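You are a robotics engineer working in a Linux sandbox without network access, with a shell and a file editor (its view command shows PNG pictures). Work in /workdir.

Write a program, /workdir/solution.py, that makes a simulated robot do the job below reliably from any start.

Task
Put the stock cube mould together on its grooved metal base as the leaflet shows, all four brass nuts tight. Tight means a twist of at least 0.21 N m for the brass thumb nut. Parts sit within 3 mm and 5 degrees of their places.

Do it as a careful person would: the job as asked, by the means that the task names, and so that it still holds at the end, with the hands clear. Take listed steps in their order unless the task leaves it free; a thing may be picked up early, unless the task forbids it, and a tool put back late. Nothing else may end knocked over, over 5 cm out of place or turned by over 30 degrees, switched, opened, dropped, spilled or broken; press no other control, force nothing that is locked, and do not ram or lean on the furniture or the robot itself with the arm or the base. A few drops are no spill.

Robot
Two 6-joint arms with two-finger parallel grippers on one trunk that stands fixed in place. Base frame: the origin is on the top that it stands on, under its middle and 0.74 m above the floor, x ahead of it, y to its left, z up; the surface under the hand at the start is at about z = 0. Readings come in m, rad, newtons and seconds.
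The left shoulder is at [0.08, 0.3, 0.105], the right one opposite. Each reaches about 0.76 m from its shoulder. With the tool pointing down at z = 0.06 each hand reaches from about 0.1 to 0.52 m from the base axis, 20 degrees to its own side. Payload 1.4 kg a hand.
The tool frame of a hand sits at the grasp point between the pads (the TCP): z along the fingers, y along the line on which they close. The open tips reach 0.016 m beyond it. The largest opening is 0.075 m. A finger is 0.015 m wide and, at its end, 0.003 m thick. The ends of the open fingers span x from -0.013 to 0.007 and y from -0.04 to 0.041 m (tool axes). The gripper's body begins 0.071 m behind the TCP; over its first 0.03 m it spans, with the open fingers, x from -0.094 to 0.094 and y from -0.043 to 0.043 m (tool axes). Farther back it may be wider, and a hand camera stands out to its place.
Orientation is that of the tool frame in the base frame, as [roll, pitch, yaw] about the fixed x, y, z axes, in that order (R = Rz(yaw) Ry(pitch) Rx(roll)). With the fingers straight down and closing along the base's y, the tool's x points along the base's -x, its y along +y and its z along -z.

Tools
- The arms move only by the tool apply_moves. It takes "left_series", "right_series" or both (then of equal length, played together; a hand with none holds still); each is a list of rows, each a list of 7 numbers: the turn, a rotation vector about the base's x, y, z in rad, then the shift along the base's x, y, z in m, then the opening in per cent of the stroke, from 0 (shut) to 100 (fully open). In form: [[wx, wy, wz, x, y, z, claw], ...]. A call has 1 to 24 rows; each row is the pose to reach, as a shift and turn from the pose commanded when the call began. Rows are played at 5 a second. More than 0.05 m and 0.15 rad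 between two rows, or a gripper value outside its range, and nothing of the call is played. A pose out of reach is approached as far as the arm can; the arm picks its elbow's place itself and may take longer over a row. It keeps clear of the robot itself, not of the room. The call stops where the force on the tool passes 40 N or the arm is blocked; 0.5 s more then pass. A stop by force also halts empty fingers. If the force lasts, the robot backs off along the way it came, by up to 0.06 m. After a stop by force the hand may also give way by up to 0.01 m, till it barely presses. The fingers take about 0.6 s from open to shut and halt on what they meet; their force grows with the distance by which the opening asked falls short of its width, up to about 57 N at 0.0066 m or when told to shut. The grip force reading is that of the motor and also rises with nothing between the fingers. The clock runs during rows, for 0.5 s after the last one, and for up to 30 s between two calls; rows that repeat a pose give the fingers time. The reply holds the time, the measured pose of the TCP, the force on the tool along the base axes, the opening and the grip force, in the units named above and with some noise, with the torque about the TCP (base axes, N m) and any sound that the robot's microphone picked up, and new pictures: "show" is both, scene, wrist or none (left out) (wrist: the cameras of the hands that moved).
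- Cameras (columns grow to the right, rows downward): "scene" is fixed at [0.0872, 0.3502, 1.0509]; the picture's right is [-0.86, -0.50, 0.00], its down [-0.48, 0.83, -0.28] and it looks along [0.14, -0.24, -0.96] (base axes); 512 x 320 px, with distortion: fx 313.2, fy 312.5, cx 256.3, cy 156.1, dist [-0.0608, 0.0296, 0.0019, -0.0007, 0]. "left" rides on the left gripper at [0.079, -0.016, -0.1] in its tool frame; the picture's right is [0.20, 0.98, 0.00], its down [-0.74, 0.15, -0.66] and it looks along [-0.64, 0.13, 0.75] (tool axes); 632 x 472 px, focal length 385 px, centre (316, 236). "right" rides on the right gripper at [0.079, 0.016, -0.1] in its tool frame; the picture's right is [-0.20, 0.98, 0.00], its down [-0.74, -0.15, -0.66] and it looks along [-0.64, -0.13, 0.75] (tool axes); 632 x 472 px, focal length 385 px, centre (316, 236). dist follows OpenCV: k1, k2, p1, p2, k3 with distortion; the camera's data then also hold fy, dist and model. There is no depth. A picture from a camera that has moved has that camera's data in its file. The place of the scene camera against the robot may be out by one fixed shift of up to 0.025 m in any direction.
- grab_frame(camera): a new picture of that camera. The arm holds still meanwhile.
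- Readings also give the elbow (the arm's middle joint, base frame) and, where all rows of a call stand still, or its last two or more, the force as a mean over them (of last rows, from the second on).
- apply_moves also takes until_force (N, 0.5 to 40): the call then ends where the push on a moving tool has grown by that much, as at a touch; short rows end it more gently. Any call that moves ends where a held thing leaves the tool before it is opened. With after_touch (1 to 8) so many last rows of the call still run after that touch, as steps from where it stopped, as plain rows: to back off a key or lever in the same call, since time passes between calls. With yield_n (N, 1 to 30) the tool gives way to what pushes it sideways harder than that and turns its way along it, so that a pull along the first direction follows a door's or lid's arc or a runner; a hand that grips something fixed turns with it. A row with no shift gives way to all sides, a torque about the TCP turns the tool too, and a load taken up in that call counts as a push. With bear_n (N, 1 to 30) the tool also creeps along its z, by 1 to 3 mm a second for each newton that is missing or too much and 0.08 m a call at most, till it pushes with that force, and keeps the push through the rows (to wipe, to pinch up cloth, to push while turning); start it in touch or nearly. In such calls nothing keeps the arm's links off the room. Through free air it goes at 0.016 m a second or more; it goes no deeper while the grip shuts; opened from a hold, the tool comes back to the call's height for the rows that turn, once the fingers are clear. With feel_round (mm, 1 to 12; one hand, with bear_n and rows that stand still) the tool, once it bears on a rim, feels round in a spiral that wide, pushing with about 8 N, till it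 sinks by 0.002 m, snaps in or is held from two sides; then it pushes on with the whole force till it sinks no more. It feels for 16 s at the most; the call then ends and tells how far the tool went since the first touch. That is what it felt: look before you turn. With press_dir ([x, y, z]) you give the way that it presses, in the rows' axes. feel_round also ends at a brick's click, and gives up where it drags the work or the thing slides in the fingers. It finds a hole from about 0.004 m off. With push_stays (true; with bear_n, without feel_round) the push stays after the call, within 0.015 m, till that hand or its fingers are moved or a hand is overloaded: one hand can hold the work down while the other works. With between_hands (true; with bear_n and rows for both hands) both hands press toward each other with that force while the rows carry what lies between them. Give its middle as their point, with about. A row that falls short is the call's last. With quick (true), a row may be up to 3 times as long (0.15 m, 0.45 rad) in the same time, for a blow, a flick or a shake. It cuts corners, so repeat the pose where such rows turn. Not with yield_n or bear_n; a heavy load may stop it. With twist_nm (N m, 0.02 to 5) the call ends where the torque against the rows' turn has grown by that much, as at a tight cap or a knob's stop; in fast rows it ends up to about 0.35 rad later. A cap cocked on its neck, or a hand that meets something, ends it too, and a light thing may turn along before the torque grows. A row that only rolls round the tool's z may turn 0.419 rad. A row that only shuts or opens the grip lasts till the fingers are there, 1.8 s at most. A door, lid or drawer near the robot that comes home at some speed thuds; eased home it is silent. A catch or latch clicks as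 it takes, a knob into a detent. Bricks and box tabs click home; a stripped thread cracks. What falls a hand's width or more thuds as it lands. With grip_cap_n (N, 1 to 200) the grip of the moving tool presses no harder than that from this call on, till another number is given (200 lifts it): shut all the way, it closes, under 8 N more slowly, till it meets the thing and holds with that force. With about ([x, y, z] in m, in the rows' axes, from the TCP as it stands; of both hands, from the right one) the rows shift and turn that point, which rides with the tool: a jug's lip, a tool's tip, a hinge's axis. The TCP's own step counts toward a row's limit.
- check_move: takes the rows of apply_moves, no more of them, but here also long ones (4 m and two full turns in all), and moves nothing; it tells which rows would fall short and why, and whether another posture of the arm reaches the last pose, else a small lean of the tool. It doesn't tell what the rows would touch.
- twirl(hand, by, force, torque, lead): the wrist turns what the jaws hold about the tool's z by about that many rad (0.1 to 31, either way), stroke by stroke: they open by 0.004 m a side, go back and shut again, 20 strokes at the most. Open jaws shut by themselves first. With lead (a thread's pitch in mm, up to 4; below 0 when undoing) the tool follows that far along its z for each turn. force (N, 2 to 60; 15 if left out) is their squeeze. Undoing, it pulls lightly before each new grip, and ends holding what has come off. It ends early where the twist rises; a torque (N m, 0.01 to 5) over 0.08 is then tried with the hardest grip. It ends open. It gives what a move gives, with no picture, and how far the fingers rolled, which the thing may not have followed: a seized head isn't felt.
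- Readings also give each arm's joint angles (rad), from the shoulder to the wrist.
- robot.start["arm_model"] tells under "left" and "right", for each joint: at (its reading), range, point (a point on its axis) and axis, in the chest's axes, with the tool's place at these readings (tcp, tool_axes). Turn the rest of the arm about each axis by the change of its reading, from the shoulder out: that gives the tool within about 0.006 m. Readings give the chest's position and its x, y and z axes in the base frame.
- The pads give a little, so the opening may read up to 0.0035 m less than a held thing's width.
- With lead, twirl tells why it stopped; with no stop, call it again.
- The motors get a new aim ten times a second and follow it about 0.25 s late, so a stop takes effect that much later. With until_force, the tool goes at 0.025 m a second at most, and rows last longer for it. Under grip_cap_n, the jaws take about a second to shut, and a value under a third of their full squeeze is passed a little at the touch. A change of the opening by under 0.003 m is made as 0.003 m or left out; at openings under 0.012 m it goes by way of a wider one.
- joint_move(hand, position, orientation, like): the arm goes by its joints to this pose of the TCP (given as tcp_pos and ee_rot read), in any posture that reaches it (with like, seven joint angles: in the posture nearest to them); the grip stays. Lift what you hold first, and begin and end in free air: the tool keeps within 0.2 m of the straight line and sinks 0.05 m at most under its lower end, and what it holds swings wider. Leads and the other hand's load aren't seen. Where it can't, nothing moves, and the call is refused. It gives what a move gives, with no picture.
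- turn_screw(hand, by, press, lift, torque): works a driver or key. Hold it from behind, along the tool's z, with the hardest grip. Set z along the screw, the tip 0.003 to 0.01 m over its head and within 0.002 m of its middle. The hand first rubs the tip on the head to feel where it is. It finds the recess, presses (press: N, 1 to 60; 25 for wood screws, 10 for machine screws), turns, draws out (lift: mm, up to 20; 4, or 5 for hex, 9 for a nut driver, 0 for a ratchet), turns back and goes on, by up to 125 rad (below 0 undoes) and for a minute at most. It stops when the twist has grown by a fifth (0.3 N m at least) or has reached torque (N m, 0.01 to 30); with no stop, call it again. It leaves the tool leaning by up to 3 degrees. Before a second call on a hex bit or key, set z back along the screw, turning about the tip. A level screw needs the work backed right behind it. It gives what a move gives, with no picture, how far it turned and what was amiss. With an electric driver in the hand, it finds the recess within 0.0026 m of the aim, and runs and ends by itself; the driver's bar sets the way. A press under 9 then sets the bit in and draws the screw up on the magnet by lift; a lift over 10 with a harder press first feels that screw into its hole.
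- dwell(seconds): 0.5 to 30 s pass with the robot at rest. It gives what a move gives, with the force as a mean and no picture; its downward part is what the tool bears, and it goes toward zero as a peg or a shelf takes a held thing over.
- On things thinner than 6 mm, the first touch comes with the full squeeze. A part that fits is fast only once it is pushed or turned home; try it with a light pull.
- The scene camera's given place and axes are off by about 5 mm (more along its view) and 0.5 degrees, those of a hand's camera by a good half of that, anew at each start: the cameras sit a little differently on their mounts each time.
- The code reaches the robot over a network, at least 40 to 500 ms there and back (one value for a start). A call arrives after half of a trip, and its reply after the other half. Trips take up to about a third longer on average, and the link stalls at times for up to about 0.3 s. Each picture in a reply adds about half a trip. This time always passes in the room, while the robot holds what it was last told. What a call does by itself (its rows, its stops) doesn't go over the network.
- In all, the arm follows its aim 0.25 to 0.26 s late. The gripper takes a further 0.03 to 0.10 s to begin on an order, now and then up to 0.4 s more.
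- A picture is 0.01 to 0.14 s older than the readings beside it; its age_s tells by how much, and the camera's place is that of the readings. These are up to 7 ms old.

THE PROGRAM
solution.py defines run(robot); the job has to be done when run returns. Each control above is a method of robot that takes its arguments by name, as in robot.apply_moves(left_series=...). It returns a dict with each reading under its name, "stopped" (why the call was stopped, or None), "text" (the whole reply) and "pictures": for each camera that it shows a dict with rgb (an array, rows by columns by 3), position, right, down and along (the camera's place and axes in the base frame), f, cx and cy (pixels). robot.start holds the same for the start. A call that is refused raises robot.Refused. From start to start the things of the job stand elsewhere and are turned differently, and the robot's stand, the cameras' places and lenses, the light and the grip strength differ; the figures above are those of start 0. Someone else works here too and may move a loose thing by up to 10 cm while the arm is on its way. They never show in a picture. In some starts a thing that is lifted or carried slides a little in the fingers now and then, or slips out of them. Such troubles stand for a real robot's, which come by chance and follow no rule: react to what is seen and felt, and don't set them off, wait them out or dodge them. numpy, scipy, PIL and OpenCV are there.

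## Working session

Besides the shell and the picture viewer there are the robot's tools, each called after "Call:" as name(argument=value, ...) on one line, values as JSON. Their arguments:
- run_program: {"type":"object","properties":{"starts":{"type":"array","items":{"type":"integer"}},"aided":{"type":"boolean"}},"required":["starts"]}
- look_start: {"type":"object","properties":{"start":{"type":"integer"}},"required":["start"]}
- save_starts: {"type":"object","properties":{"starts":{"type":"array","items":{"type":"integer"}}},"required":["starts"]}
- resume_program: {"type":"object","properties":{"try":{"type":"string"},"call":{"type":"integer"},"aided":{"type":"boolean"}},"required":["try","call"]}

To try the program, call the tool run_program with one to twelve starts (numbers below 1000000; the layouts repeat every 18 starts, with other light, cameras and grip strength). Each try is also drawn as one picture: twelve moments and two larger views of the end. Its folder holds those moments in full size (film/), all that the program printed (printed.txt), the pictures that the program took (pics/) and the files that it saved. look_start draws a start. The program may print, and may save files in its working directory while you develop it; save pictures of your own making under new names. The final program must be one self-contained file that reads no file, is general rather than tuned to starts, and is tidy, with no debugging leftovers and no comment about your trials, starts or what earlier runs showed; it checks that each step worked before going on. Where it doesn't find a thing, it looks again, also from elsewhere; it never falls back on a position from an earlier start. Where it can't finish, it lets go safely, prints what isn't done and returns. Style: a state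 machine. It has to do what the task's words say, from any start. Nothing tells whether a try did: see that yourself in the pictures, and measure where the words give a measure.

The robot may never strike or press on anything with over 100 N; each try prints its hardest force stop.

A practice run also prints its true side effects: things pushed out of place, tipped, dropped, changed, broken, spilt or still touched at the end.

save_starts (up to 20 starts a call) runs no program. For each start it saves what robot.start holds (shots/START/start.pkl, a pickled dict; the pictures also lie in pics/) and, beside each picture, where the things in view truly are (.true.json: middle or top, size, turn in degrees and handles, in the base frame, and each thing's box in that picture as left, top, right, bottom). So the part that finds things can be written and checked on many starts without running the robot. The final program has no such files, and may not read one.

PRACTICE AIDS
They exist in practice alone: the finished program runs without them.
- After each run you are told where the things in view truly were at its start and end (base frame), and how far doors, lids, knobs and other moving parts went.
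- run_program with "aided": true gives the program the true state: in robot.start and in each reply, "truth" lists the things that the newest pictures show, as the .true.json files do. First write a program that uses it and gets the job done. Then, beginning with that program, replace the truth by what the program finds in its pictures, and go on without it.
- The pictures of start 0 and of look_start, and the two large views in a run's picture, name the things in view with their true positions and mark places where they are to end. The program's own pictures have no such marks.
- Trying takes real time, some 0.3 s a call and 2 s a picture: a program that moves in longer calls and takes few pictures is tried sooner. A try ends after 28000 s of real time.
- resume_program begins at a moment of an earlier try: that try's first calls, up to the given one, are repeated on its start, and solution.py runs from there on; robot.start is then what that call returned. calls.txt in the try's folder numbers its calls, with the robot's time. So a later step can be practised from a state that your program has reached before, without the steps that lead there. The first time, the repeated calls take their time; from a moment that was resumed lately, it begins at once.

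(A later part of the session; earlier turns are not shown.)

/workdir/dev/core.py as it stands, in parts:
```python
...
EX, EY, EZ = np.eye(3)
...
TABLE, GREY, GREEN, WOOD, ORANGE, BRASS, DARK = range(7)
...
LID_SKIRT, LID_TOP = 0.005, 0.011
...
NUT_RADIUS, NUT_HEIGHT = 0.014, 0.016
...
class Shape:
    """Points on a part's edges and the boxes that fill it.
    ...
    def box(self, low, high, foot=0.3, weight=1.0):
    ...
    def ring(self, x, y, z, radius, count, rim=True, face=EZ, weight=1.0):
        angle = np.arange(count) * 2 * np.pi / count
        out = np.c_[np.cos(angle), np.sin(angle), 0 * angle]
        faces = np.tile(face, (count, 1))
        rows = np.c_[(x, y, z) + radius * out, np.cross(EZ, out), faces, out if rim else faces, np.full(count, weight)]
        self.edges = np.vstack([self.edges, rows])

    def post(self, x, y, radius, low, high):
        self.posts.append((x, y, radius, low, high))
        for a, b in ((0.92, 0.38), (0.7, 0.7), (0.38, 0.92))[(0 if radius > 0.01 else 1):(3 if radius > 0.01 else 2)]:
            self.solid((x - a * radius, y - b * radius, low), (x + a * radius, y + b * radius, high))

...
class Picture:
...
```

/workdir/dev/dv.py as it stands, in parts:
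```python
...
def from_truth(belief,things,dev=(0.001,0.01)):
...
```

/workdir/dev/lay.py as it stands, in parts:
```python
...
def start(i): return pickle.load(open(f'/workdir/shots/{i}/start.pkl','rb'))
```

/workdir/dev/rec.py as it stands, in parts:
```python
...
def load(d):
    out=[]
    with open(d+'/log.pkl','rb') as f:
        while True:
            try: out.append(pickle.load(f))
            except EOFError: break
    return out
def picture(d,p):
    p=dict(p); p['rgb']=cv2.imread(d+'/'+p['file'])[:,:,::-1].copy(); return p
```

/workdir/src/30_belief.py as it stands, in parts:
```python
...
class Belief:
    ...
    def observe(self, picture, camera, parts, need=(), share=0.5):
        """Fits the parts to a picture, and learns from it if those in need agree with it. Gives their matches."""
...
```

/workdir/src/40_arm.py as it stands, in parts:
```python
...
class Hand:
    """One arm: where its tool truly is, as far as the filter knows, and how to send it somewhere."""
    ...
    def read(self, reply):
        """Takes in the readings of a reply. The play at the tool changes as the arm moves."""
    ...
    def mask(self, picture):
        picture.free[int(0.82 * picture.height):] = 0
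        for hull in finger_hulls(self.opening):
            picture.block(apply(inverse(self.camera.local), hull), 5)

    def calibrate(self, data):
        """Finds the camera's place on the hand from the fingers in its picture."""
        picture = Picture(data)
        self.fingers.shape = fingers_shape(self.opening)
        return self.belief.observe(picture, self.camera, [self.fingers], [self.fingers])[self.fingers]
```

```bash
cd /workdir && cat src/40_arm.py dev/build.py dev/rec.py dev/dv.py dev/lay.py
```

```text
# ----------------------------------------------------------------------------------------------
# The arms: kinematics, their errors, and the moves that the robot is asked for
# ----------------------------------------------------------------------------------------------

JOINTS = [0, 1, 3, 4, 5, 6]
STROKE = 0.075
FLIP = np.diag([-1.0, 1.0, -1.0])
# Half the angle by which each joint's command must change before its friction lets it follow.
DEAD_BAND = np.array([0.005, 0.007, 0.006, 0.009, 0.009, 0.009])
PLAY = spread(0.0008, 0.003)


class Chain:
    """A turning base, three pitch joints in one plane, a sideways wrist and a roll."""

    def __init__(self, start, side):
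        model = start["arm_model"][side]
        q, self.range = np.array(model["at"])[JOINTS], np.array(model["range"])[JOINTS]
        point, axis = np.array(model["point"])[JOINTS] + start["chest position"], np.array(model["axis"])[JOINTS]
        self.foot = point[0] * (1, 1, 0)
        self.sign = np.sign(axis[0, 2])
        outward = np.cross(axis[1], EZ)
        wrist = point[4] + axis[4] * (axis[4] @ (point[5] - point[4]))
        plane = np.array([[(p - self.foot) @ outward, p[2]] for p in (point[1], point[2], point[3], wrist)])
        links = np.diff(plane, axis=0)
        self.shoulder, self.lengths = plane[0], np.linalg.norm(links, axis=1)
        self.bends = wrap(np.arctan2(links[:, 0], links[:, 1]) - np.cumsum(q[1:4]))
        self.reach = np.array(model["tool_axes"]) @ (np.array(model["tcp"]) + start["chest position"] - wrist)

    def forward(self, q):
        """The tool's pose, and a point on and the direction of each joint's axis."""
        heading = turn(EZ * self.sign * q[0])
        angles = np.cumsum(q[1:4]) + self.bends
        plane = np.cumsum(np.r_[[self.shoulder], np.c_[np.sin(angles), np.cos(angles)] * self.lengths[:, None]], 0)
        points = self.foot + plane[:, :1] * heading[:, 0] + plane[:, 1:] * EZ
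        pitched = heading @ turn(EY * (q[1:4].sum() - np.pi))
        leaned = pitched @ turn(-EX * self.sign * (q[4] - np.pi / 2))
        R = leaned @ turn(-EZ * self.sign * q[5]) @ FLIP
        axes = np.array([EZ * self.sign, *[heading[:, 1]] * 3, -self.sign * pitched[:, 0], -self.sign * leaned[:, 2]])
        return pose(R, points[3] + R @ self.reach), np.r_[[self.foot], points, points[3:]], axes

    def tool(self, q):
        return self.forward(q)[0]

    def solve(self, T):
        """The joint angles for a tool pose, and the least room that any joint has left (below 0: out of reach)."""
        wrist = T[:3, 3] - T[:3, :3] @ self.reach - self.foot
        heading = np.arctan2(wrist[1], wrist[0])
        R = turn(-EZ * heading) @ T[:3, :3] @ FLIP
        pitch, lean, roll = np.arctan2(R[0, 2], R[2, 2]), -np.arcsin(np.clip(R[1, 2], -1, 1)), np.arctan2(R[1, 0], R[1, 1])
        last = pitch + np.pi + self.bends[2]
        span = np.array([np.hypot(wrist[0], wrist[1]), wrist[2]]) - self.shoulder - self.lengths[2] * np.array([np.sin(last), np.cos(last)])
        upper, lower = self.lengths[:2]
        cosine = (span @ span - upper ** 2 - lower ** 2) / (2 * upper * lower)
        elbow = np.arccos(np.clip(cosine, -1, 1))
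        first = np.arctan2(span[0], span[1]) - np.arctan2(lower * np.sin(elbow), upper + lower * np.cos(elbow))
        q1 = first - self.bends[0]
        q2 = first + elbow - self.bends[1] - q1
        q = np.array([self.sign * heading, q1, q2, pitch + np.pi - q1 - q2, np.pi / 2 - self.sign * lean, -self.sign * roll])
        return q, self.room(q) if cosine < 1 else -np.sqrt(cosine - 1) - 0.1

    def room(self, q):
        return min((q - self.range[:, 0]).min(), (self.range[:, 1] - q).min(), q[2] - 0.2)


class Hand:
    """One arm: where its tool truly is, as far as the filter knows, and how to send it somewhere."""

    def __init__(self, robot, belief, side):
        self.robot, self.belief, self.side = robot, belief, side
        self.chain = Chain(robot.start, side)
        self.outward = 1 if side == "left" else -1
        # Joint offsets (6), the stand's pose (6), sag of four joints (4), passing play at the tool (6).
        self.errors = np.zeros(22)
        self.states = belief.enrol(self, 22)
        belief.reset(self.states, np.r_[0.012, 0.015, 0.025, 0.04, 0.04, 0.045, spread(0.003, 0.01), 0.015, 0.02, 0.03, 0.03, PLAY])
        self.q, self.slack, self.held, self.picture = None, np.zeros(6), None, None
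        self.read(robot.start)
        self.command, self.claw = self.q.copy(), 100.0
        self.camera = Frame(belief)
        self.camera.put(self, inverse(self.reading) @ Picture(robot.start["pictures"][side]).place, spread(0.0025, 0.004))
        self.fingers = Frame(belief)
        self.fingers.put(self, np.eye(4), spread(0.0001, 0.001))

    def nudge(self, change):
        self.errors += change

    def levers(self, q):
        """For joints 1 to 4, about how hard the arm's weight turns them."""
        T, points, axes = self.chain.forward(q)
        weight = (points[4] + T[:3, 3]) / 2
        return np.cross(weight - points[1:5], axes[1:5])[:, 2] - (0.3, 0.2, 0, 0)

    def bent(self, q):
        return q + self.errors[:6] + np.r_[0, self.errors[12:16] * self.levers(q), 0]

    def stand(self):
        foot = pose(np.eye(3), self.chain.foot)
        return foot @ step(self.errors[6:12]) @ inverse(foot)

    def pose_at(self, q):
        return self.stand() @ self.chain.tool(self.bent(q)) @ step(self.errors[16:])

    def pose(self):
        return self.pose_at(self.q)

    def sensitivity(self):
        _, points, axes = self.chain.forward(self.bent(self.q))
        joints = adjoint(self.stand()) @ np.c_[np.cross(points, axes), axes].T
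        twists = np.zeros((6, STATES))
        twists[:, self.states] = np.c_[joints, adjoint(pose(np.eye(3), self.chain.foot)),
                                       joints[:, 1:5] * self.levers(self.q), adjoint(self.pose())]
        return twists

    def solve(self, T):
        """The joint readings at which the tool truly is at T, and the room that the joints have there."""
        bent, room = self.chain.solve(inverse(self.stand()) @ T @ inverse(step(self.errors[16:])))
        q = 2 * bent - self.bent(bent - self.errors[:6]) - self.errors[:6]
        return q, room if room < -0.1 else self.chain.room(q)

    def read(self, reply):
        """Takes in the readings of a reply. The play at the tool changes as the arm moves."""
        side = self.side
        reading = pose(Rotation.from_euler("xyz", reply[side + "_ee_rot"]).as_matrix(), reply[side + "_tcp_pos"])
        if self.q is not None:
            moved = twist_of(inverse(self.reading) @ reading)
            kept = np.exp(-np.linalg.norm(moved[:3]) / 0.06 - np.linalg.norm(moved[3:]) / 0.4 - 0.02)
            play, covariance = slice(self.states.stop - 6, self.states.stop), self.belief.covariance
            self.errors[16:] *= kept
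            covariance[play, :] *= kept
            covariance[:, play] *= kept
            covariance[play, play] += np.diag((1 - kept ** 2) * PLAY ** 2)
        self.reading, self.q = reading, self.chain.solve(reading)[0]
        self.opening, self.grip_force = reply[side + "_opening"], reply[side + "_grasp_force"]
        self.force, self.torque = np.array(reply[side + "_force"]), np.array(reply[side + "_ft_torque"])
        self.reply = reply

    def play(self, changes, claws=None, touch=False, quick=False, **options):
        """Plays changes of the joint commands, one for each row. Gives why it was stopped, or None."""
        claws = [self.claw] * len(changes) if claws is None else claws
        start, origin = self.q, self.command
        rows, before = [], np.zeros(6)
        for change, claw in zip(changes, claws):
            gap = twist_of(inverse(self.chain.tool(origin + before)) @ self.chain.tool(origin + change))
            count = int(max(np.linalg.norm(gap[:3]) / 0.042, np.linalg.norm(gap[3:]) / 0.135, np.abs(change - before).max() / 0.2) / (3 if quick else 1)) + 1
            rows += [(origin + before + (change - before) * (k + 1) / count, claw) for k in range(count)]
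            before = change
        if quick:
            options["quick"] = True
        stopped = None
        while rows and not stopped:
            chunk, rows = rows[:24], rows[24:]
            first, series = self.chain.tool(self.command), []
            for q, claw in chunk:
                T = self.chain.tool(q)
                series.append([*map(float, turn_of(T[:3, :3] @ first[:3, :3].T)), *map(float, T[:3, 3] - first[:3, 3]), float(claw)])
            self.read(self.robot.apply_moves(**{self.side + "_series": series}, **options))
            self.command, self.claw = chunk[-1]
            stopped = self.reply["stopped"]
        self.picture = None
        moved = self.q - start
        if stopped:
            self.command, self.slack = self.q.copy(), np.zeros(6)
        else:
            self.slack += self.command - origin - moved
            if not touch:
                last = changes[-1] - (changes[-2] if len(changes) > 1 else 0)
                driven = (np.abs(last) > 2 * DEAD_BAND) | ((np.abs(moved) > 0.003) & (moved * last > 0))
                self.slack = np.where(driven, np.sign(last) * DEAD_BAND, np.clip(self.slack, -DEAD_BAND, DEAD_BAND))
        return stopped

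    def follow(self, path, claws=None, rest=0, **options):
        """Goes through these joint readings; each command leads by what the joint's friction swallows."""
        changes, before, slack = [], self.q, self.slack
        for q in path:
            way = q - before
            slack = np.where(np.abs(way) > 0.001, 0.8 * np.sign(way) * DEAD_BAND, np.clip(slack, -DEAD_BAND, DEAD_BAND))
            changes.append(q - self.q + slack - self.slack)
            before = q
        claws = [self.claw] * len(path) if claws is None else list(claws)
        stopped = self.play(changes, claws, **options) if not rest else self.play(changes + changes[-1:] * rest, claws + claws[-1:] * rest, **options)
        return stopped

    def line(self, goal, pace=0.03):
        """Joint readings along the straight way from here to a pose."""
        here = self.pose()
        shift, spin = goal[:3, 3] - here[:3, 3], turn_of(goal[:3, :3] @ here[:3, :3].T)
        count = int(max(np.linalg.norm(shift) / pace, np.linalg.norm(spin) / 0.13)) + 1
        return [self.solve(pose(turn(spin * k / count) @ here[:3, :3], here[:3, 3] + shift * k / count))[0] for k in range(1, count + 1)]

    def miss(self, goal):
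        """Shift and turn (base axes) that are still missing to a pose."""
        here = self.pose()
        return np.r_[goal[:3, 3] - here[:3, 3], turn_of(goal[:3, :3] @ here[:3, :3].T)]

    def settle(self, goal, side=0.0005, height=0.0015, lean=0.012, yaw=0.005, tries=6):
        """Corrects the pose until it is within these bounds of the goal."""
        for _ in range(tries):
            miss = self.miss(goal)
            bounds = np.array([side, side, height, lean, lean, yaw])
            if (np.abs(miss) < bounds).all():
                return True
            T, points, axes = self.chain.forward(self.q)
            slopes = np.c_[np.cross(axes, T[:3, 3] - points), axes].T / bounds[:, None]
            options = []
            for moving in itertools.product((False, True), repeat=6):
                change = np.zeros(6)
                if any(moving):
                    change[list(moving)] = np.linalg.lstsq(slopes[:, list(moving)], miss / bounds, rcond=None)[0]
                reverses = np.abs(np.sign(change) * DEAD_BAND - self.slack) / DEAD_BAND * moving
                cost = np.sum((miss / bounds - slopes @ change) ** 2) + 0.05 * sum(moving) + 0.1 * reverses.sum()
                options.append((cost, change))
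            if self.follow([self.q + min(options, key=lambda option: option[0])[1]]):
                break
        return False

    def open_to(self, width, rows=1, **options):
        claw = float(np.clip(100 * width / STROKE, 0, 100))
        return self.play([np.zeros(6)] * rows, [claw] * rows, touch=True, **options)

    def look(self):
        """A new picture of the hand's camera, with the gripper taken out of it."""
        reply = self.robot.apply_moves(**{self.side + "_series": [[0.0] * 6 + [self.claw]]}, show="wrist")
        self.read(reply)
        self.picture = picture = Picture(reply["pictures"][self.side])
        self.mask(picture)
        return picture

    def mask(self, picture):
        picture.free[int(0.82 * picture.height):] = 0
        for hull in finger_hulls(self.opening):
            picture.block(apply(inverse(self.camera.local), hull), 5)

    def calibrate(self, data):
        """Finds the camera's place on the hand from the fingers in its picture."""
        picture = Picture(data)
        self.fingers.shape = fingers_shape(self.opening)
        return self.belief.observe(picture, self.camera, [self.fingers], [self.fingers])[self.fingers]
import glob,sys
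src=''.join(open(f).read() for f in sorted(glob.glob('/workdir/src/*.py')))
open('/workdir/dev/core.py','w').write(src)
"""Development wrapper: logs every call and reply to log.pkl (pictures as files)."""
import pickle, time, cv2, os, numpy as np
class Rec:
    def __init__(s,robot):
        s._r=robot; s.Refused=robot.Refused; s.start=robot.start; s._n=0; s._f=open('log.pkl','wb'); os.makedirs('im',exist_ok=True)
        s._log('start',{},robot.start,0)
    def _log(s,name,kw,r,dt):
        r=dict(r); pics={}
        for c,p in (r.get('pictures') or {}).items():
            p=dict(p); f=f'im/{s._n:04d}_{c}.png'; cv2.imwrite(f,p.pop('rgb')[:,:,::-1],[cv2.IMWRITE_PNG_COMPRESSION,1]); p['file']=f; pics[c]=p
        r['pictures']=pics
        pickle.dump((s._n,name,kw,r,dt),s._f); s._f.flush(); s._n+=1
    def note(s,tag,**kw):
        pickle.dump((s._n-1,'note',dict(tag=tag,**kw),{},0),s._f); s._f.flush()
    def __getattr__(s,name):
        def call(**kw):
            t=time.time()
            try: r=getattr(s._r,name)(**kw)
            except s.Refused as e:
                s._log(name,kw,{'refused':str(e)},time.time()-t); raise
            s._log(name,kw,r,time.time()-t); return r
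        return call
def load(d):
    out=[]
    with open(d+'/log.pkl','rb') as f:
        while True:
            try: out.append(pickle.load(f))
            except EOFError: break
    return out
def picture(d,p):
    p=dict(p); p['rgb']=cv2.imread(d+'/'+p['file'])[:,:,::-1].copy(); return p
"""development drawing"""
from core import *
def overlay(belief,picture,camera,parts,gain=1.5,scale=2):
    im=np.clip(picture.rgb[:,:,::-1].astype('f')*gain,0,255).astype(np.uint8)
    im[picture.free==0]=(im[picture.free==0]*0.7+np.array([40,0,0])).astype('uint8')
    im=cv2.resize(im,None,fx=scale,fy=scale,interpolation=cv2.INTER_CUBIC)
    if parts:
        f=Fit(belief,picture,camera,parts,np.zeros(STATES)); P,_=f.placed(np.array(f.seen))
        for p in picture.pixels(P):
            if picture.lookup(picture.free,p[None])[0]: cv2.circle(im,tuple((((p+.5)*scale-.5)*16).astype(int)),int(9*scale),(0,0,255),-1,cv2.LINE_AA,4)
    return im
def sheet(ims,cols,out,scale=1.0):
    ims=[cv2.resize(i,None,fx=scale,fy=scale,interpolation=cv2.INTER_AREA) for i in ims]
    h=max(i.shape[0] for i in ims); w=max(i.shape[1] for i in ims)
    ims=[cv2.copyMakeBorder(i,0,h-i.shape[0],0,w-i.shape[1],0) for i in ims]
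    while len(ims)%cols: ims.append(ims[0]*0)
    cv2.imwrite(out,np.vstack([np.hstack(ims[r:r+cols]) for r in range(0,len(ims),cols)]))
def from_truth(belief,things,dev=(0.001,0.01)):
    names={'mould base':'base','mould lid':'lid','clamp bar':'bar','brass thumb nut':'nut'}; d={}
    for t in things: d.setdefault(t['name'],[]).append(flat(t['centre'][0],t['centre'][1],0,np.radians(t['yaw'])))
    out={}
    for n,k in names.items():
        for T in d.get(n,[]):
            p=belief.part(k); p.put(None,T,lying(*dev)); out.setdefault(k,[]).append(p)
    for n in ('long','cross'):
        Ts=d[n+' slat']; T=Ts[0].copy(); T[:3,3]=np.mean([t[:3,3] for t in Ts],0)
        r=belief.part(n+' rack'); r.put(None,T,lying(*dev)); out[r.kind]=[r]
        for y in r.shape.slots:
            p=belief.part(n+' slat'); p.put(r,flat(0,y,RACK_FLOOR),spread((.0005,.0003,.0001),(.015,.001,.002))); out.setdefault(p.kind,[]).append(p)
    return out
import json, pickle, numpy as np
from vis import planar
def layout(i):
    th=[]
    for c in ['scene','left','right']:
        for t in json.load(open(f'/workdir/shots/{i}/pics/000_{c}.true.json'))['things']:
            if not any(t['name']==u['name'] and t['centre']==u['centre'] for u in th): th.append(t)
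    d={}
    for t in th: d.setdefault(t['name'],[]).append(planar(t['centre'][0],t['centre'][1],np.radians(t['yaw'])))
    return d
def start(i): return pickle.load(open(f'/workdir/shots/{i}/start.pkl','rb'))
```

```bash
cd /workdir && cat dev/t9.py solution.py && ls runs runs/* | head -60 && cat shots/0/pics/000_scene.true.json | head -80; nproc; free -g
```

```text
import sys,time,json; sys.path.insert(0,'dev')
from dv import *; import rec, lay
np.set_printoptions(precision=2,suppress=True,linewidth=200)
D='runs/004_start0'; L=rec.load(D)
class R: start=lay.start(0)
b=Belief(); H={s:Hand(R,b,s) for s in SIDES}
for s,h in H.items():
    print(s,h.chain.lengths,h.chain.bends,h.chain.reach*1000,h.q-np.array(R.start[s+'_joint angles'])[JOINTS], twist_of(inverse(h.chain.tool(h.q))@h.reading)*1000)
    c0=h.camera.local; m=h.calibrate(R.start['pictures'][s]); print(m.points,m.edges,twist_of(inverse(c0)@h.camera.local)*1000)
T=from_truth(b,json.load(open('shots/0/pics/000_scene.true.json'))['things'],(0.01,0.05))
def fam(p): return [p]+b.children(p)
ims=[]
for k,(n,name,kw,r,dt) in enumerate(L):
    if name=='joint_move' and 'refused' not in r:
        for h in H.values(): h.read(r)
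    if name=='grab_frame' and n!=26:
        h=H[kw['camera']]; pic=Picture(rec.picture(D,r['pictures'][h.side])); h.mask(pic)
        t=T['base' if n<28 else 'long rack' if n<40 else 'cross rack' if n<52 else 'lid' if n<62 else 'bar' if n<68 else 'nut'][0 if n<68 else 1]
        pre=inverse(h.pose())@t.pose(); t0=time.time(); m=b.observe(pic,h.camera,fam(t),[t],0.3)
        print(n,t.kind,[(int(x.points),round(x.edges,2)) for x in m.values()],twist_of(inverse(h.pose())@t.pose()@inverse(pre))*1000,round(time.time()-t0,2),np.abs(h.solve(h.pose())[0]-h.q).max().round(5))
        if n in (2,12,18,31,43,53,61,65,69,71,73,49): ims.append(overlay(b,pic,h.camera,fam(t))[:600])
for h in H.values(): print(h.errors*1000)
sheet(ims,3,'dev/a.png',.42)
import sys; sys.path.insert(0,'/workdir/dev')
from kin import *
from rec import Rec
def run(robot):
    robot=Rec(robot)
    ch={h:Chain(robot.start,h) for h in('left','right')}
    def jm(h,p,R):
        q,e=ch[h].ik(pose(R,p))
        if e>1e-3 or ch[h].margin(q).min()<0.0: print('noik',h,p,e,q.round(2)); return False
        try:
            r=robot.joint_move(hand=h,position=list(map(float,p)),orientation=Rot.from_matrix(R).as_euler('xyz').tolist()); return True
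        except robot.Refused as e:
            print('refused',p,e); return False
    def claw(h,c,n=4): return robot.apply_moves(**{h+'_series':[[0.]*6+[c]]*n})
    for h in ('left','right'):
        sg=1 if h=='left' else -1
        jm(h,[0.2,sg*0.5,0.12],down(sg*1.0,0.0))
        for c in (100,80,60,40,25,10,0):
            r=claw(h,c); print(r[h+'_opening'],r[h+'_grasp_force']); robot.grab_frame(camera=h)
        claw(h,100)
    jm('right',[0.3,-0.15,0.13],down(np.pi/2,1.0))
    for c in (100,20):
        claw('left',c)
        for yaw in (0,-0.8,-np.pi/2,-2.4):
            if jm('left',[0.3,0.1,0.13],down(yaw,0.0)): robot.grab_frame(camera='right')
runs:
002_start1
003_start0
004_start0
005_start1

runs/002_start1:
pics

runs/003_start0:
calls.txt
film
film.png
pics
printed.txt
solution.py

runs/004_start0:
calls.txt
film
film.png
im
log.pkl
pics
printed.txt
solution.py

runs/005_start1:
calls.txt
film
film.png
im
log.pkl
pics
printed.txt
solution.py
{"time_s": 0.0, "things": [{"name": "mould base", "centre": [0.371, 0.114, 0.039], "size": [0.22, 0.19, 0.078], "yaw": -95.0, "tilt": 0, "foot_top_z": [0.0, 0.078], "box": [181, 103, 262, 174]}, {"name": "long slat", "centre": [0.19, 0.41, 0.025], "size": [0.18, 0.005, 0.036], "yaw": -126.0, "tilt": 0, "foot_top_z": [0.007, 0.043], "box": [190, 233, 246, 258]}, {"name": "long slat", "centre": [0.214, 0.392, 0.025], "size": [0.18, 0.005, 0.036], "yaw": -126.0, "tilt": 0, "foot_top_z": [0.007, 0.043], "box": [187, 225, 242, 249]}, {"name": "long slat", "centre": [0.238, 0.375, 0.025], "size": [0.18, 0.005, 0.036], "yaw": -126.0, "tilt": 0, "foot_top_z": [0.007, 0.043], "box": [183, 220, 232, 240]}, {"name": "long slat", "centre": [0.263, 0.357, 0.025], "size": [0.18, 0.005, 0.036], "yaw": -126.0, "tilt": 0, "foot_top_z":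 [0.007, 0.043], "box": [181, 215, 216, 231]}, {"name": "cross slat", "centre": [0.451, 0.484, 0.021], "size": [0.12, 0.005, 0.028], "yaw": 2.0, "tilt": 0, "foot_top_z": [0.007, 0.035], "box": [121, 212, 155, 233]}, {"name": "cross slat", "centre": [0.452, 0.452, 0.021], "size": [0.12, 0.005, 0.028], "yaw": 2.0, "tilt": 0, "foot_top_z": [0.007, 0.035], "box": [127, 204, 160, 224]}, {"name": "cross slat", "centre": [0.454, 0.421, 0.021], "size": [0.12, 0.005, 0.028], "yaw": 2.0, "tilt": 0, "foot_top_z": [0.007, 0.035], "box": [132, 195, 166, 215]}, {"name": "cross slat", "centre": [0.455, 0.389, 0.021], "size": [0.12, 0.005, 0.028], "yaw": 2.0, "tilt": 0, "foot_top_z": [0.007, 0.035], "box": [138, 187, 171, 207]}, {"name": "cross slat", "centre": [0.456, 0.357, 0.021], "size": [0.12, 0.005, 0.028], "yaw": 2.0, "tilt": 0, "foot_top_z": [0.007, 0.035], "box": [143, 179, 177, 198]}, {"name": "cross slat", "centre": [0.457, 0.325, 0.021], "size": [0.12, 0.005, 0.028], "yaw": 2.0, "tilt": 0, "foot_top_z": [0.007, 0.035], "box": [149, 171, 182, 190]}, {"name": "mould lid", "centre": [0.409, -0.16, 0.018], "size": [0.191, 0.131, 0.035], "yaw": -89.0, "tilt": 0, "foot_top_z": [0.0, 0.035], "box": [225, 50, 282, 106]}, {"name": "clamp bar", "centre": [0.272, -0.346, 0.006], "size": [0.19, 0.024, 0.012], "yaw": -10.0, "tilt": 0, "foot_top_z": [0.0, 0.012], "box": [288, 41, 331, 75]}, {"name": "clamp bar", "centre": [0.157, -0.202, 0.006], "size": [0.19, 0.024, 0.012], "yaw": -84.0, "tilt": 0, "foot_top_z": [0.0, 0.012], "box": [305, 79, 332, 125]}, {"name": "brass thumb nut", "centre": [0.508, 0.071, 0.008], "size": [0.028, 0.028, 0.016], "yaw": -82.0, "tilt": 0, "foot_top_z": [0.0, 0.016], "box": [192, 110, 200, 117]}, {"name": "brass thumb nut", "centre": [0.281, -0.148, 0.008],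 "size": [0.028, 0.028, 0.016], "yaw": -86.0, "tilt": 0, "foot_top_z": [0.0, 0.016], "box": [277, 92, 286, 99]}]}2
               total        used        free      shared  buff/cache   available
Mem:               3           0           3           0           0           3
Swap:              0           0           0
```

View /workdir/start0/pics/000_scene.png

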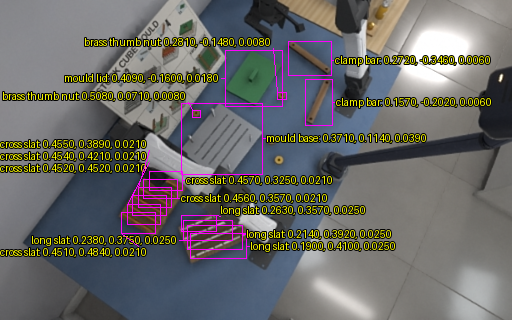

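View /workdir/dev/a.png

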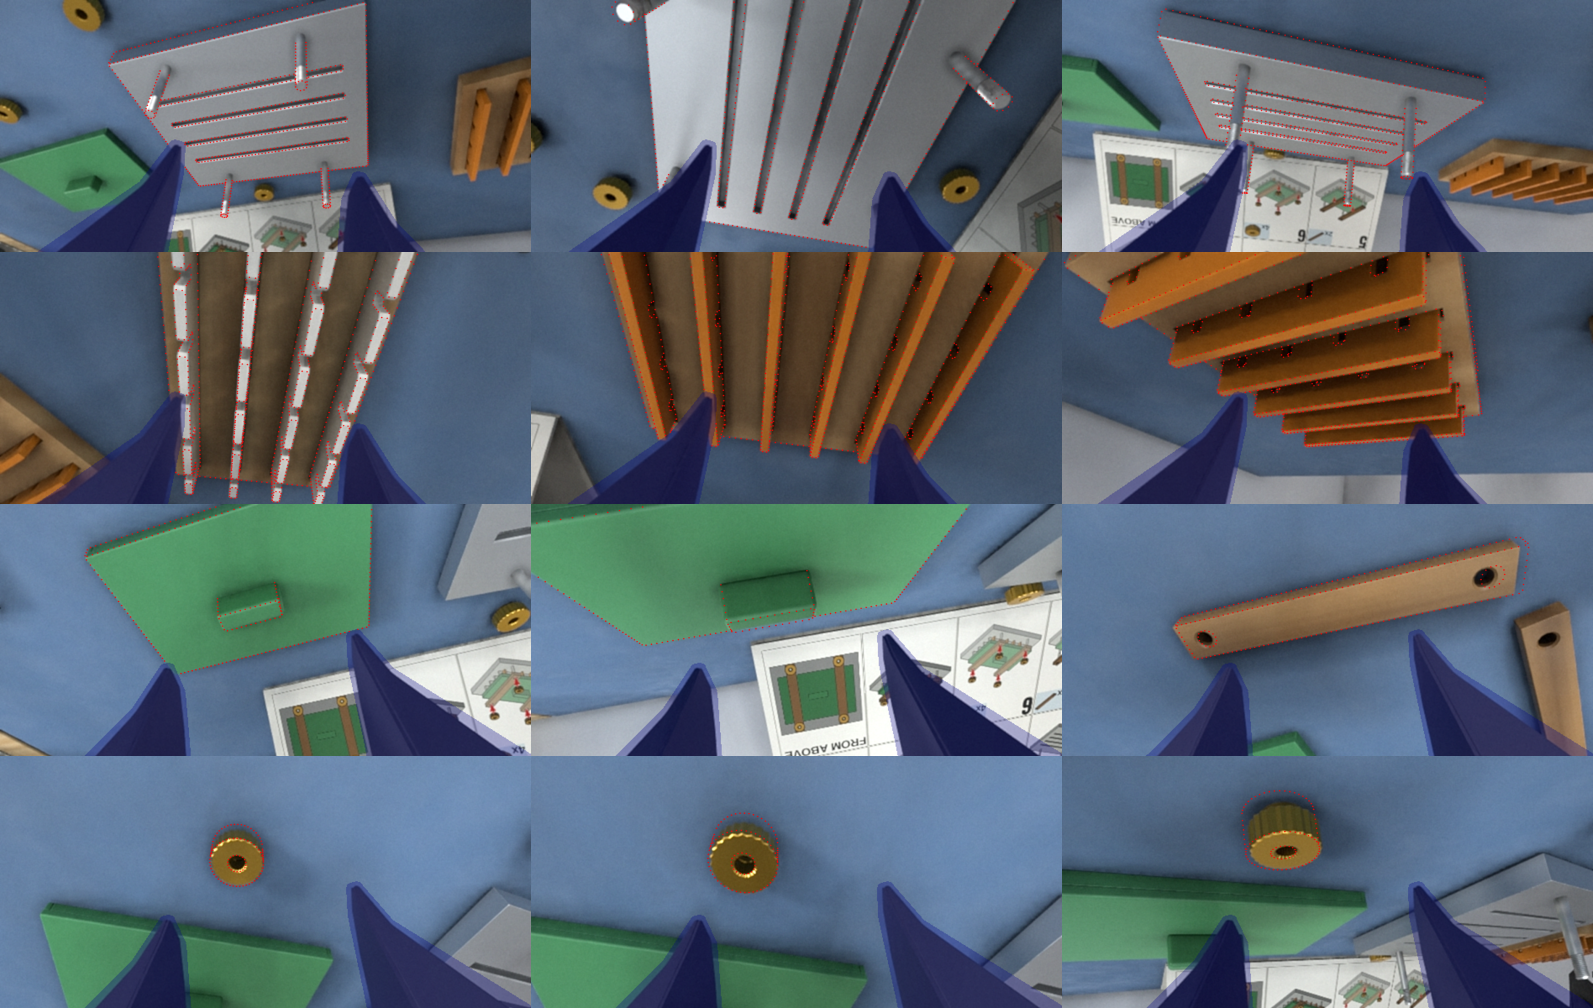

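```bash
cd /workdir && cat > dev/u1.py <<'E'
import sys; sys.path.insert(0,'dev')
import cv2,numpy as np
ims=[]
for n in (68,69,71,73,75,77):
    import glob
    f=glob.glob(f'runs/004_start0/im/{n:04d}_*.png')
    if not f: continue
    im=cv2.imread(f[0]); 
    b,g,r=[im[...,i].astype(float) for i in range(3)]
    m=((r-b)>40).astype('uint8'); n_,lab,st,c=cv2.connectedComponentsWithStats(m)
    k=1+np.argmin(np.linalg.norm(c[1:]-(290,120),axis=1)+1000*(st[1:,4]<300)); x,y=c[k].astype(int)
    im=cv2.copyMakeBorder(im,80,80,80,80,0)[y+10:y+150,x+10:x+150]
    ims.append(cv2.resize(np.clip(im*1.8,0,255).astype('uint8'),None,fx=4,fy=4,interpolation=cv2.INTER_CUBIC))
cv2.imwrite('dev/a.png',np.hstack(ims[:3]))
print(len(ims))
E
python3 dev/u1.py; ls runs/004_start0/im | tail -8
```

```text
3
0059_right.png
0061_right.png
0063_right.png
0065_right.png
0067_right.png
0069_right.png
0071_right.png
0073_right.png
```

View /workdir/dev/a.png

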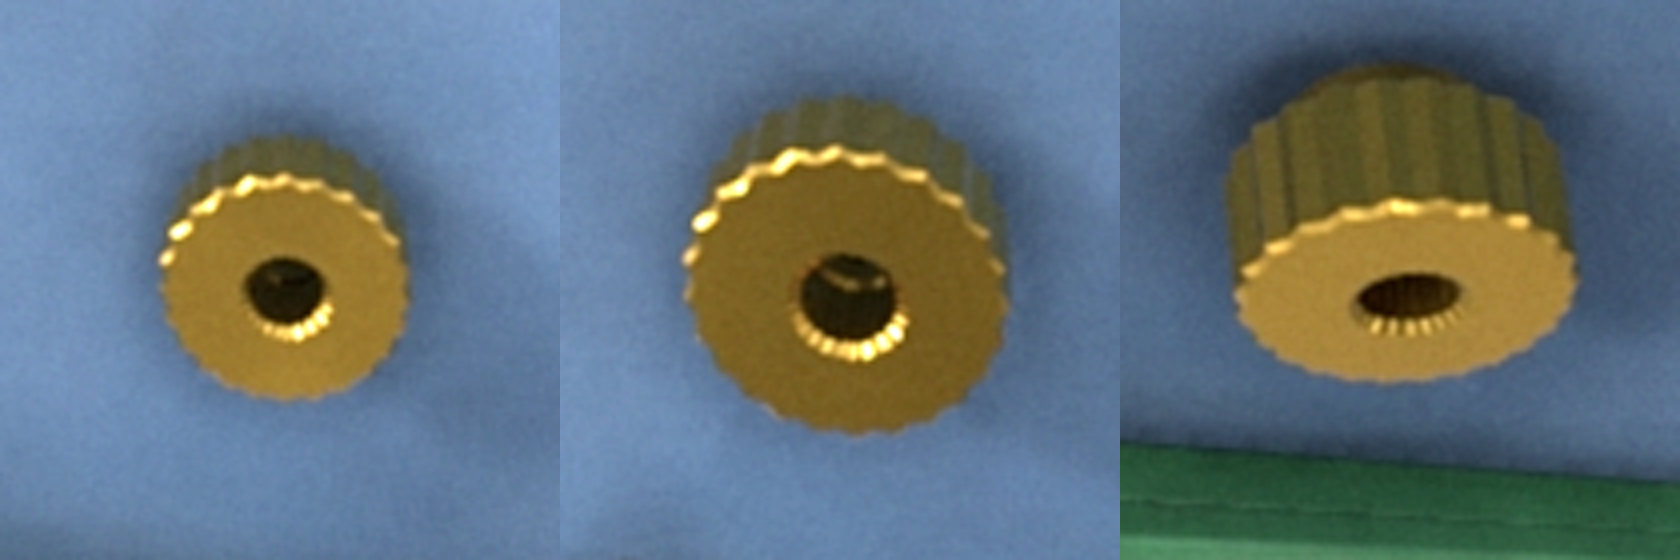

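```bash
cd /workdir && cat > dev/u2.py <<'E'
import sys,time,json,copy; sys.path.insert(0,'dev')
from dv import *; import rec, lay, core
np.set_printoptions(precision=2,suppress=True,linewidth=200)
D='runs/004_start0'; L=rec.load(D)
class R: start=lay.start(0)
def nut(r,low,hole,top=0.016):
    s=Shape((2*NUT_RADIUS,2*NUT_RADIUS,NUT_HEIGHT),BRASS,0.002)
    s.post(0,0,r,low,top); s.ring(0,0,top,r,48); s.ring(0,0,low,r,48,face=-EZ,weight=.5); s.ring(0,0,top,hole,18,rim=False); return s
def lid(x,y,z):
    shape = Shape((0.191, 0.131, LID_TOP), GREEN)
    shape.box((-0.0957, -0.0655, 0), (0.0957, 0.0655, LID_TOP))
    shape.box((-x, -y, LID_TOP), (x, y, z), foot=0.3, weight=1); return shape
def trial(kind,shape,rng):
    b=Belief(); h=Hand(R,b,'right'); h.calibrate(R.start['pictures']['right'])
    T=from_truth(b,json.load(open('shots/0/pics/000_scene.true.json'))['things'],(0.003,0.02))
    t0=T[kind][-1]; t0.shape=shape; out=[]
    for k,(n,name,kw,r,dt) in enumerate(L):
        if name=='joint_move' and 'refused' not in r: h.read(r)
        if name=='grab_frame' and n>=52 and (n<62 or n>=68):
            pic=Picture(rec.picture(D,r['pictures'][h.side])); h.mask(pic)
            t=T['lid' if n<62 else 'nut'][-1]
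            m=b.observe(pic,h.camera,[t],[t],0.2)
            if t is t0: out.append(m[t].edges)
    return np.array(out)
for r in (.0134,.0137):
  for low in (.003,.004,.005,.006):
    for hole in (.0045,.0052):
        o=trial('nut',nut(r,low,hole),0); print(r,low,hole,o,o.mean().round(3))
for x,y,z in [(.023,.0077,.034),(.023,.008,.035),(.022,.007,.035),(.0225,.007,.035),(.024,.007,.035),(.023,.007,.034),(.022,.008,.035),(.023,.007,.033)]:
    o=trial('lid',lid(x,y,z),0); print(x,y,z,o,o.mean().round(3))
E
OMP_NUM_THREADS=1 python3 dev/u2.py
```

```text
0.0134 0.003 0.0045 [0.75 0.67 0.72] 0.713
0.0134 0.003 0.0052 [0.65 0.7  0.69] 0.679
0.0134 0.004 0.0045 [0.73 0.68 0.69] 0.699
0.0134 0.004 0.0052 [0.69 0.69 0.62] 0.667
0.0134 0.005 0.0045 [0.76 0.68 0.69] 0.709
0.0134 0.005 0.0052 [0.72 0.69 0.7 ] 0.703
0.0134 0.006 0.0045 [0.8  0.73 0.76] 0.763
0.0134 0.006 0.0052 [0.79 0.73 0.76] 0.76
0.0137 0.003 0.0045 [0.68 0.61 0.71] 0.664
0.0137 0.003 0.0052 [0.54 0.64 0.72] 0.637
0.0137 0.004 0.0045 [0.67 0.6  0.7 ] 0.655
0.0137 0.004 0.0052 [0.63 0.57 0.7 ] 0.635
0.0137 0.005 0.0045 [0.68 0.59 0.71] 0.66
0.0137 0.005 0.0052 [0.65 0.57 0.7 ] 0.641
0.0137 0.006 0.0045 [0.73 0.64 0.76] 0.71
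0.0137 0.006 0.0052 [0.68 0.62 0.76] 0.688
0.023 0.0077 0.034 [0.77 0.69 0.67 0.79 0.78] 0.741
0.023 0.008 0.035 [0.71 0.65 0.5  0.62 0.61] 0.62
0.022 0.007 0.035 [0.83 0.81 0.61 0.75 0.77] 0.754
0.0225 0.007 0.035 [0.73 0.6  0.5  0.64 0.69] 0.633
0.024 0.007 0.035 [0.79 0.75 0.61 0.69 0.69] 0.704
0.023 0.007 0.034 [0.85 0.81 0.63 0.76 0.79] 0.767
0.022 0.008 0.035 [0.69 0.6  0.5  0.64 0.63] 0.615
0.023 0.007 0.033 [0.87 0.84 0.62 0.77 0.88] 0.796
```

```bash
cd /workdir && sed -i '/^for r in/,$d' dev/u2.py && cat >> dev/u2.py <<'E'
for r in (.0131,.0134):
  for low in (.0055,.006,.0065,.007):
    for hole in (.0043,.0046):
        o=trial('nut',nut(r,low,hole),0); print(r,low,hole,o,o.mean().round(3))
for x in (.022,.0225,.023):
  for y in (.006,.0065,.007):
    for z in (.032,.033,.034,.035):
      o=trial('lid',lid(x,y,z),0); print(x,y,z,o,o.mean().round(3))
E
OMP_NUM_THREADS=1 python3 dev/u2.py | sort -k1,1 -s | awk '{print}' ; python3 - <<'E'
import cv2,numpy as np
ims=[]
for n in (53,55,57,59,61):
    im=cv2.imread(f'/workdir/runs/004_start0/im/{n:04d}_right.png'); ims.append(np.clip(im[:330]*1.7,0,255).astype('uint8'))
ims.append(ims[0]*0)
cv2.imwrite('/workdir/dev/a.png',np.vstack([np.hstack(ims[:3]),np.hstack(ims[3:])]))
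E
```

```text
0.0131 0.0055 0.0043 [0.78 0.72 0.75] 0.749
0.0131 0.0055 0.0046 [0.72 0.62 0.75] 0.696
0.0131 0.006 0.0043 [0.79 0.75 0.66] 0.734
0.0131 0.006 0.0046 [0.73 0.64 0.65] 0.675
0.0131 0.0065 0.0043 [0.8  0.75 0.6 ] 0.716
0.0131 0.0065 0.0046 [0.74 0.65 0.59] 0.661
0.0131 0.007 0.0043 [0.79 0.73 0.53] 0.686
0.0131 0.007 0.0046 [0.72 0.65 0.5 ] 0.624
0.0134 0.0055 0.0043 [0.83 0.76 0.74] 0.779
0.0134 0.0055 0.0046 [0.76 0.67 0.74] 0.723
0.0134 0.006 0.0043 [0.85 0.79 0.78] 0.807
0.0134 0.006 0.0046 [0.78 0.7  0.76] 0.747
0.0134 0.0065 0.0043 [0.86 0.82 0.73] 0.805
0.0134 0.0065 0.0046 [0.8  0.73 0.72] 0.749
0.0134 0.007 0.0043 [0.89 0.83 0.71] 0.81
0.0134 0.007 0.0046 [0.81 0.74 0.69] 0.748
0.022 0.006 0.032 [0.69 0.56 0.45 0.69 0.63] 0.605
0.022 0.006 0.033 [0.8  0.79 0.66 0.78 0.86] 0.779
0.022 0.006 0.034 [0.73 0.63 0.51 0.7  0.62] 0.638
0.022 0.006 0.035 [0.84 0.82 0.64 0.74 0.75] 0.757
0.022 0.0065 0.032 [0.7  0.56 0.36 0.7  0.62] 0.586
0.022 0.0065 0.033 [0.69 0.76 0.68 0.79 0.86] 0.754
0.022 0.0065 0.034 [0.87 0.87 0.71 0.76 0.76] 0.793
0.022 0.0065 0.035 [0.77 0.74 0.69 0.72 0.71] 0.726
0.022 0.007 0.032 [0.81 0.8  0.61 0.81 0.76] 0.756
0.022 0.007 0.033 [0.82 0.8  0.6  0.79 0.83] 0.767
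0.022 0.007 0.034 [0.77 0.77 0.64 0.77 0.76] 0.74
0.022 0.007 0.035 [0.83 0.81 0.61 0.75 0.77] 0.754
0.0225 0.006 0.032 [0.71 0.6  0.52 0.7  0.66] 0.638
0.0225 0.006 0.033 [0.73 0.59 0.53 0.67 0.68] 0.64
0.0225 0.006 0.034 [0.9  0.86 0.64 0.75 0.84] 0.8
0.0225 0.006 0.035 [0.87 0.81 0.64 0.73 0.72] 0.756
0.0225 0.0065 0.032 [0.79 0.8  0.61 0.78 0.78] 0.749
0.0225 0.0065 0.033 [0.84 0.79 0.66 0.78 0.89] 0.791
0.0225 0.0065 0.034 [0.9  0.89 0.7  0.76 0.8 ] 0.81
0.0225 0.0065 0.035 [0.76 0.63 0.52 0.59 0.7 ] 0.641
0.0225 0.007 0.032 [0.83 0.82 0.59 0.8  0.8 ] 0.769
0.0225 0.007 0.033 [0.86 0.84 0.62 0.77 0.86] 0.79
0.0225 0.007 0.034 [0.84 0.82 0.62 0.76 0.79] 0.768
0.0225 0.007 0.035 [0.73 0.6  0.5  0.64 0.69] 0.633
0.023 0.006 0.032 [0.69 0.55 0.46 0.71 0.64] 0.61
0.023 0.006 0.033 [0.69 0.6  0.52 0.68 0.67] 0.633
0.023 0.006 0.034 [0.72 0.64 0.54 0.71 0.71] 0.664
0.023 0.006 0.035 [0.88 0.83 0.65 0.72 0.74] 0.764
0.023 0.0065 0.032 [0.81 0.81 0.59 0.78 0.78] 0.752
0.023 0.0065 0.033 [0.83 0.8  0.67 0.78 0.91] 0.797
0.023 0.0065 0.034 [0.91 0.9  0.7  0.75 0.81] 0.816
0.023 0.0065 0.035 [0.9  0.86 0.7  0.74 0.78] 0.796
0.023 0.007 0.032 [0.85 0.84 0.59 0.8  0.8 ] 0.776
0.023 0.007 0.033 [0.87 0.84 0.62 0.77 0.88] 0.796
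0.023 0.007 0.034 [0.85 0.81 0.63 0.76 0.79] 0.767
0.023 0.007 0.035 [0.86 0.83 0.62 0.74 0.78] 0.766
```

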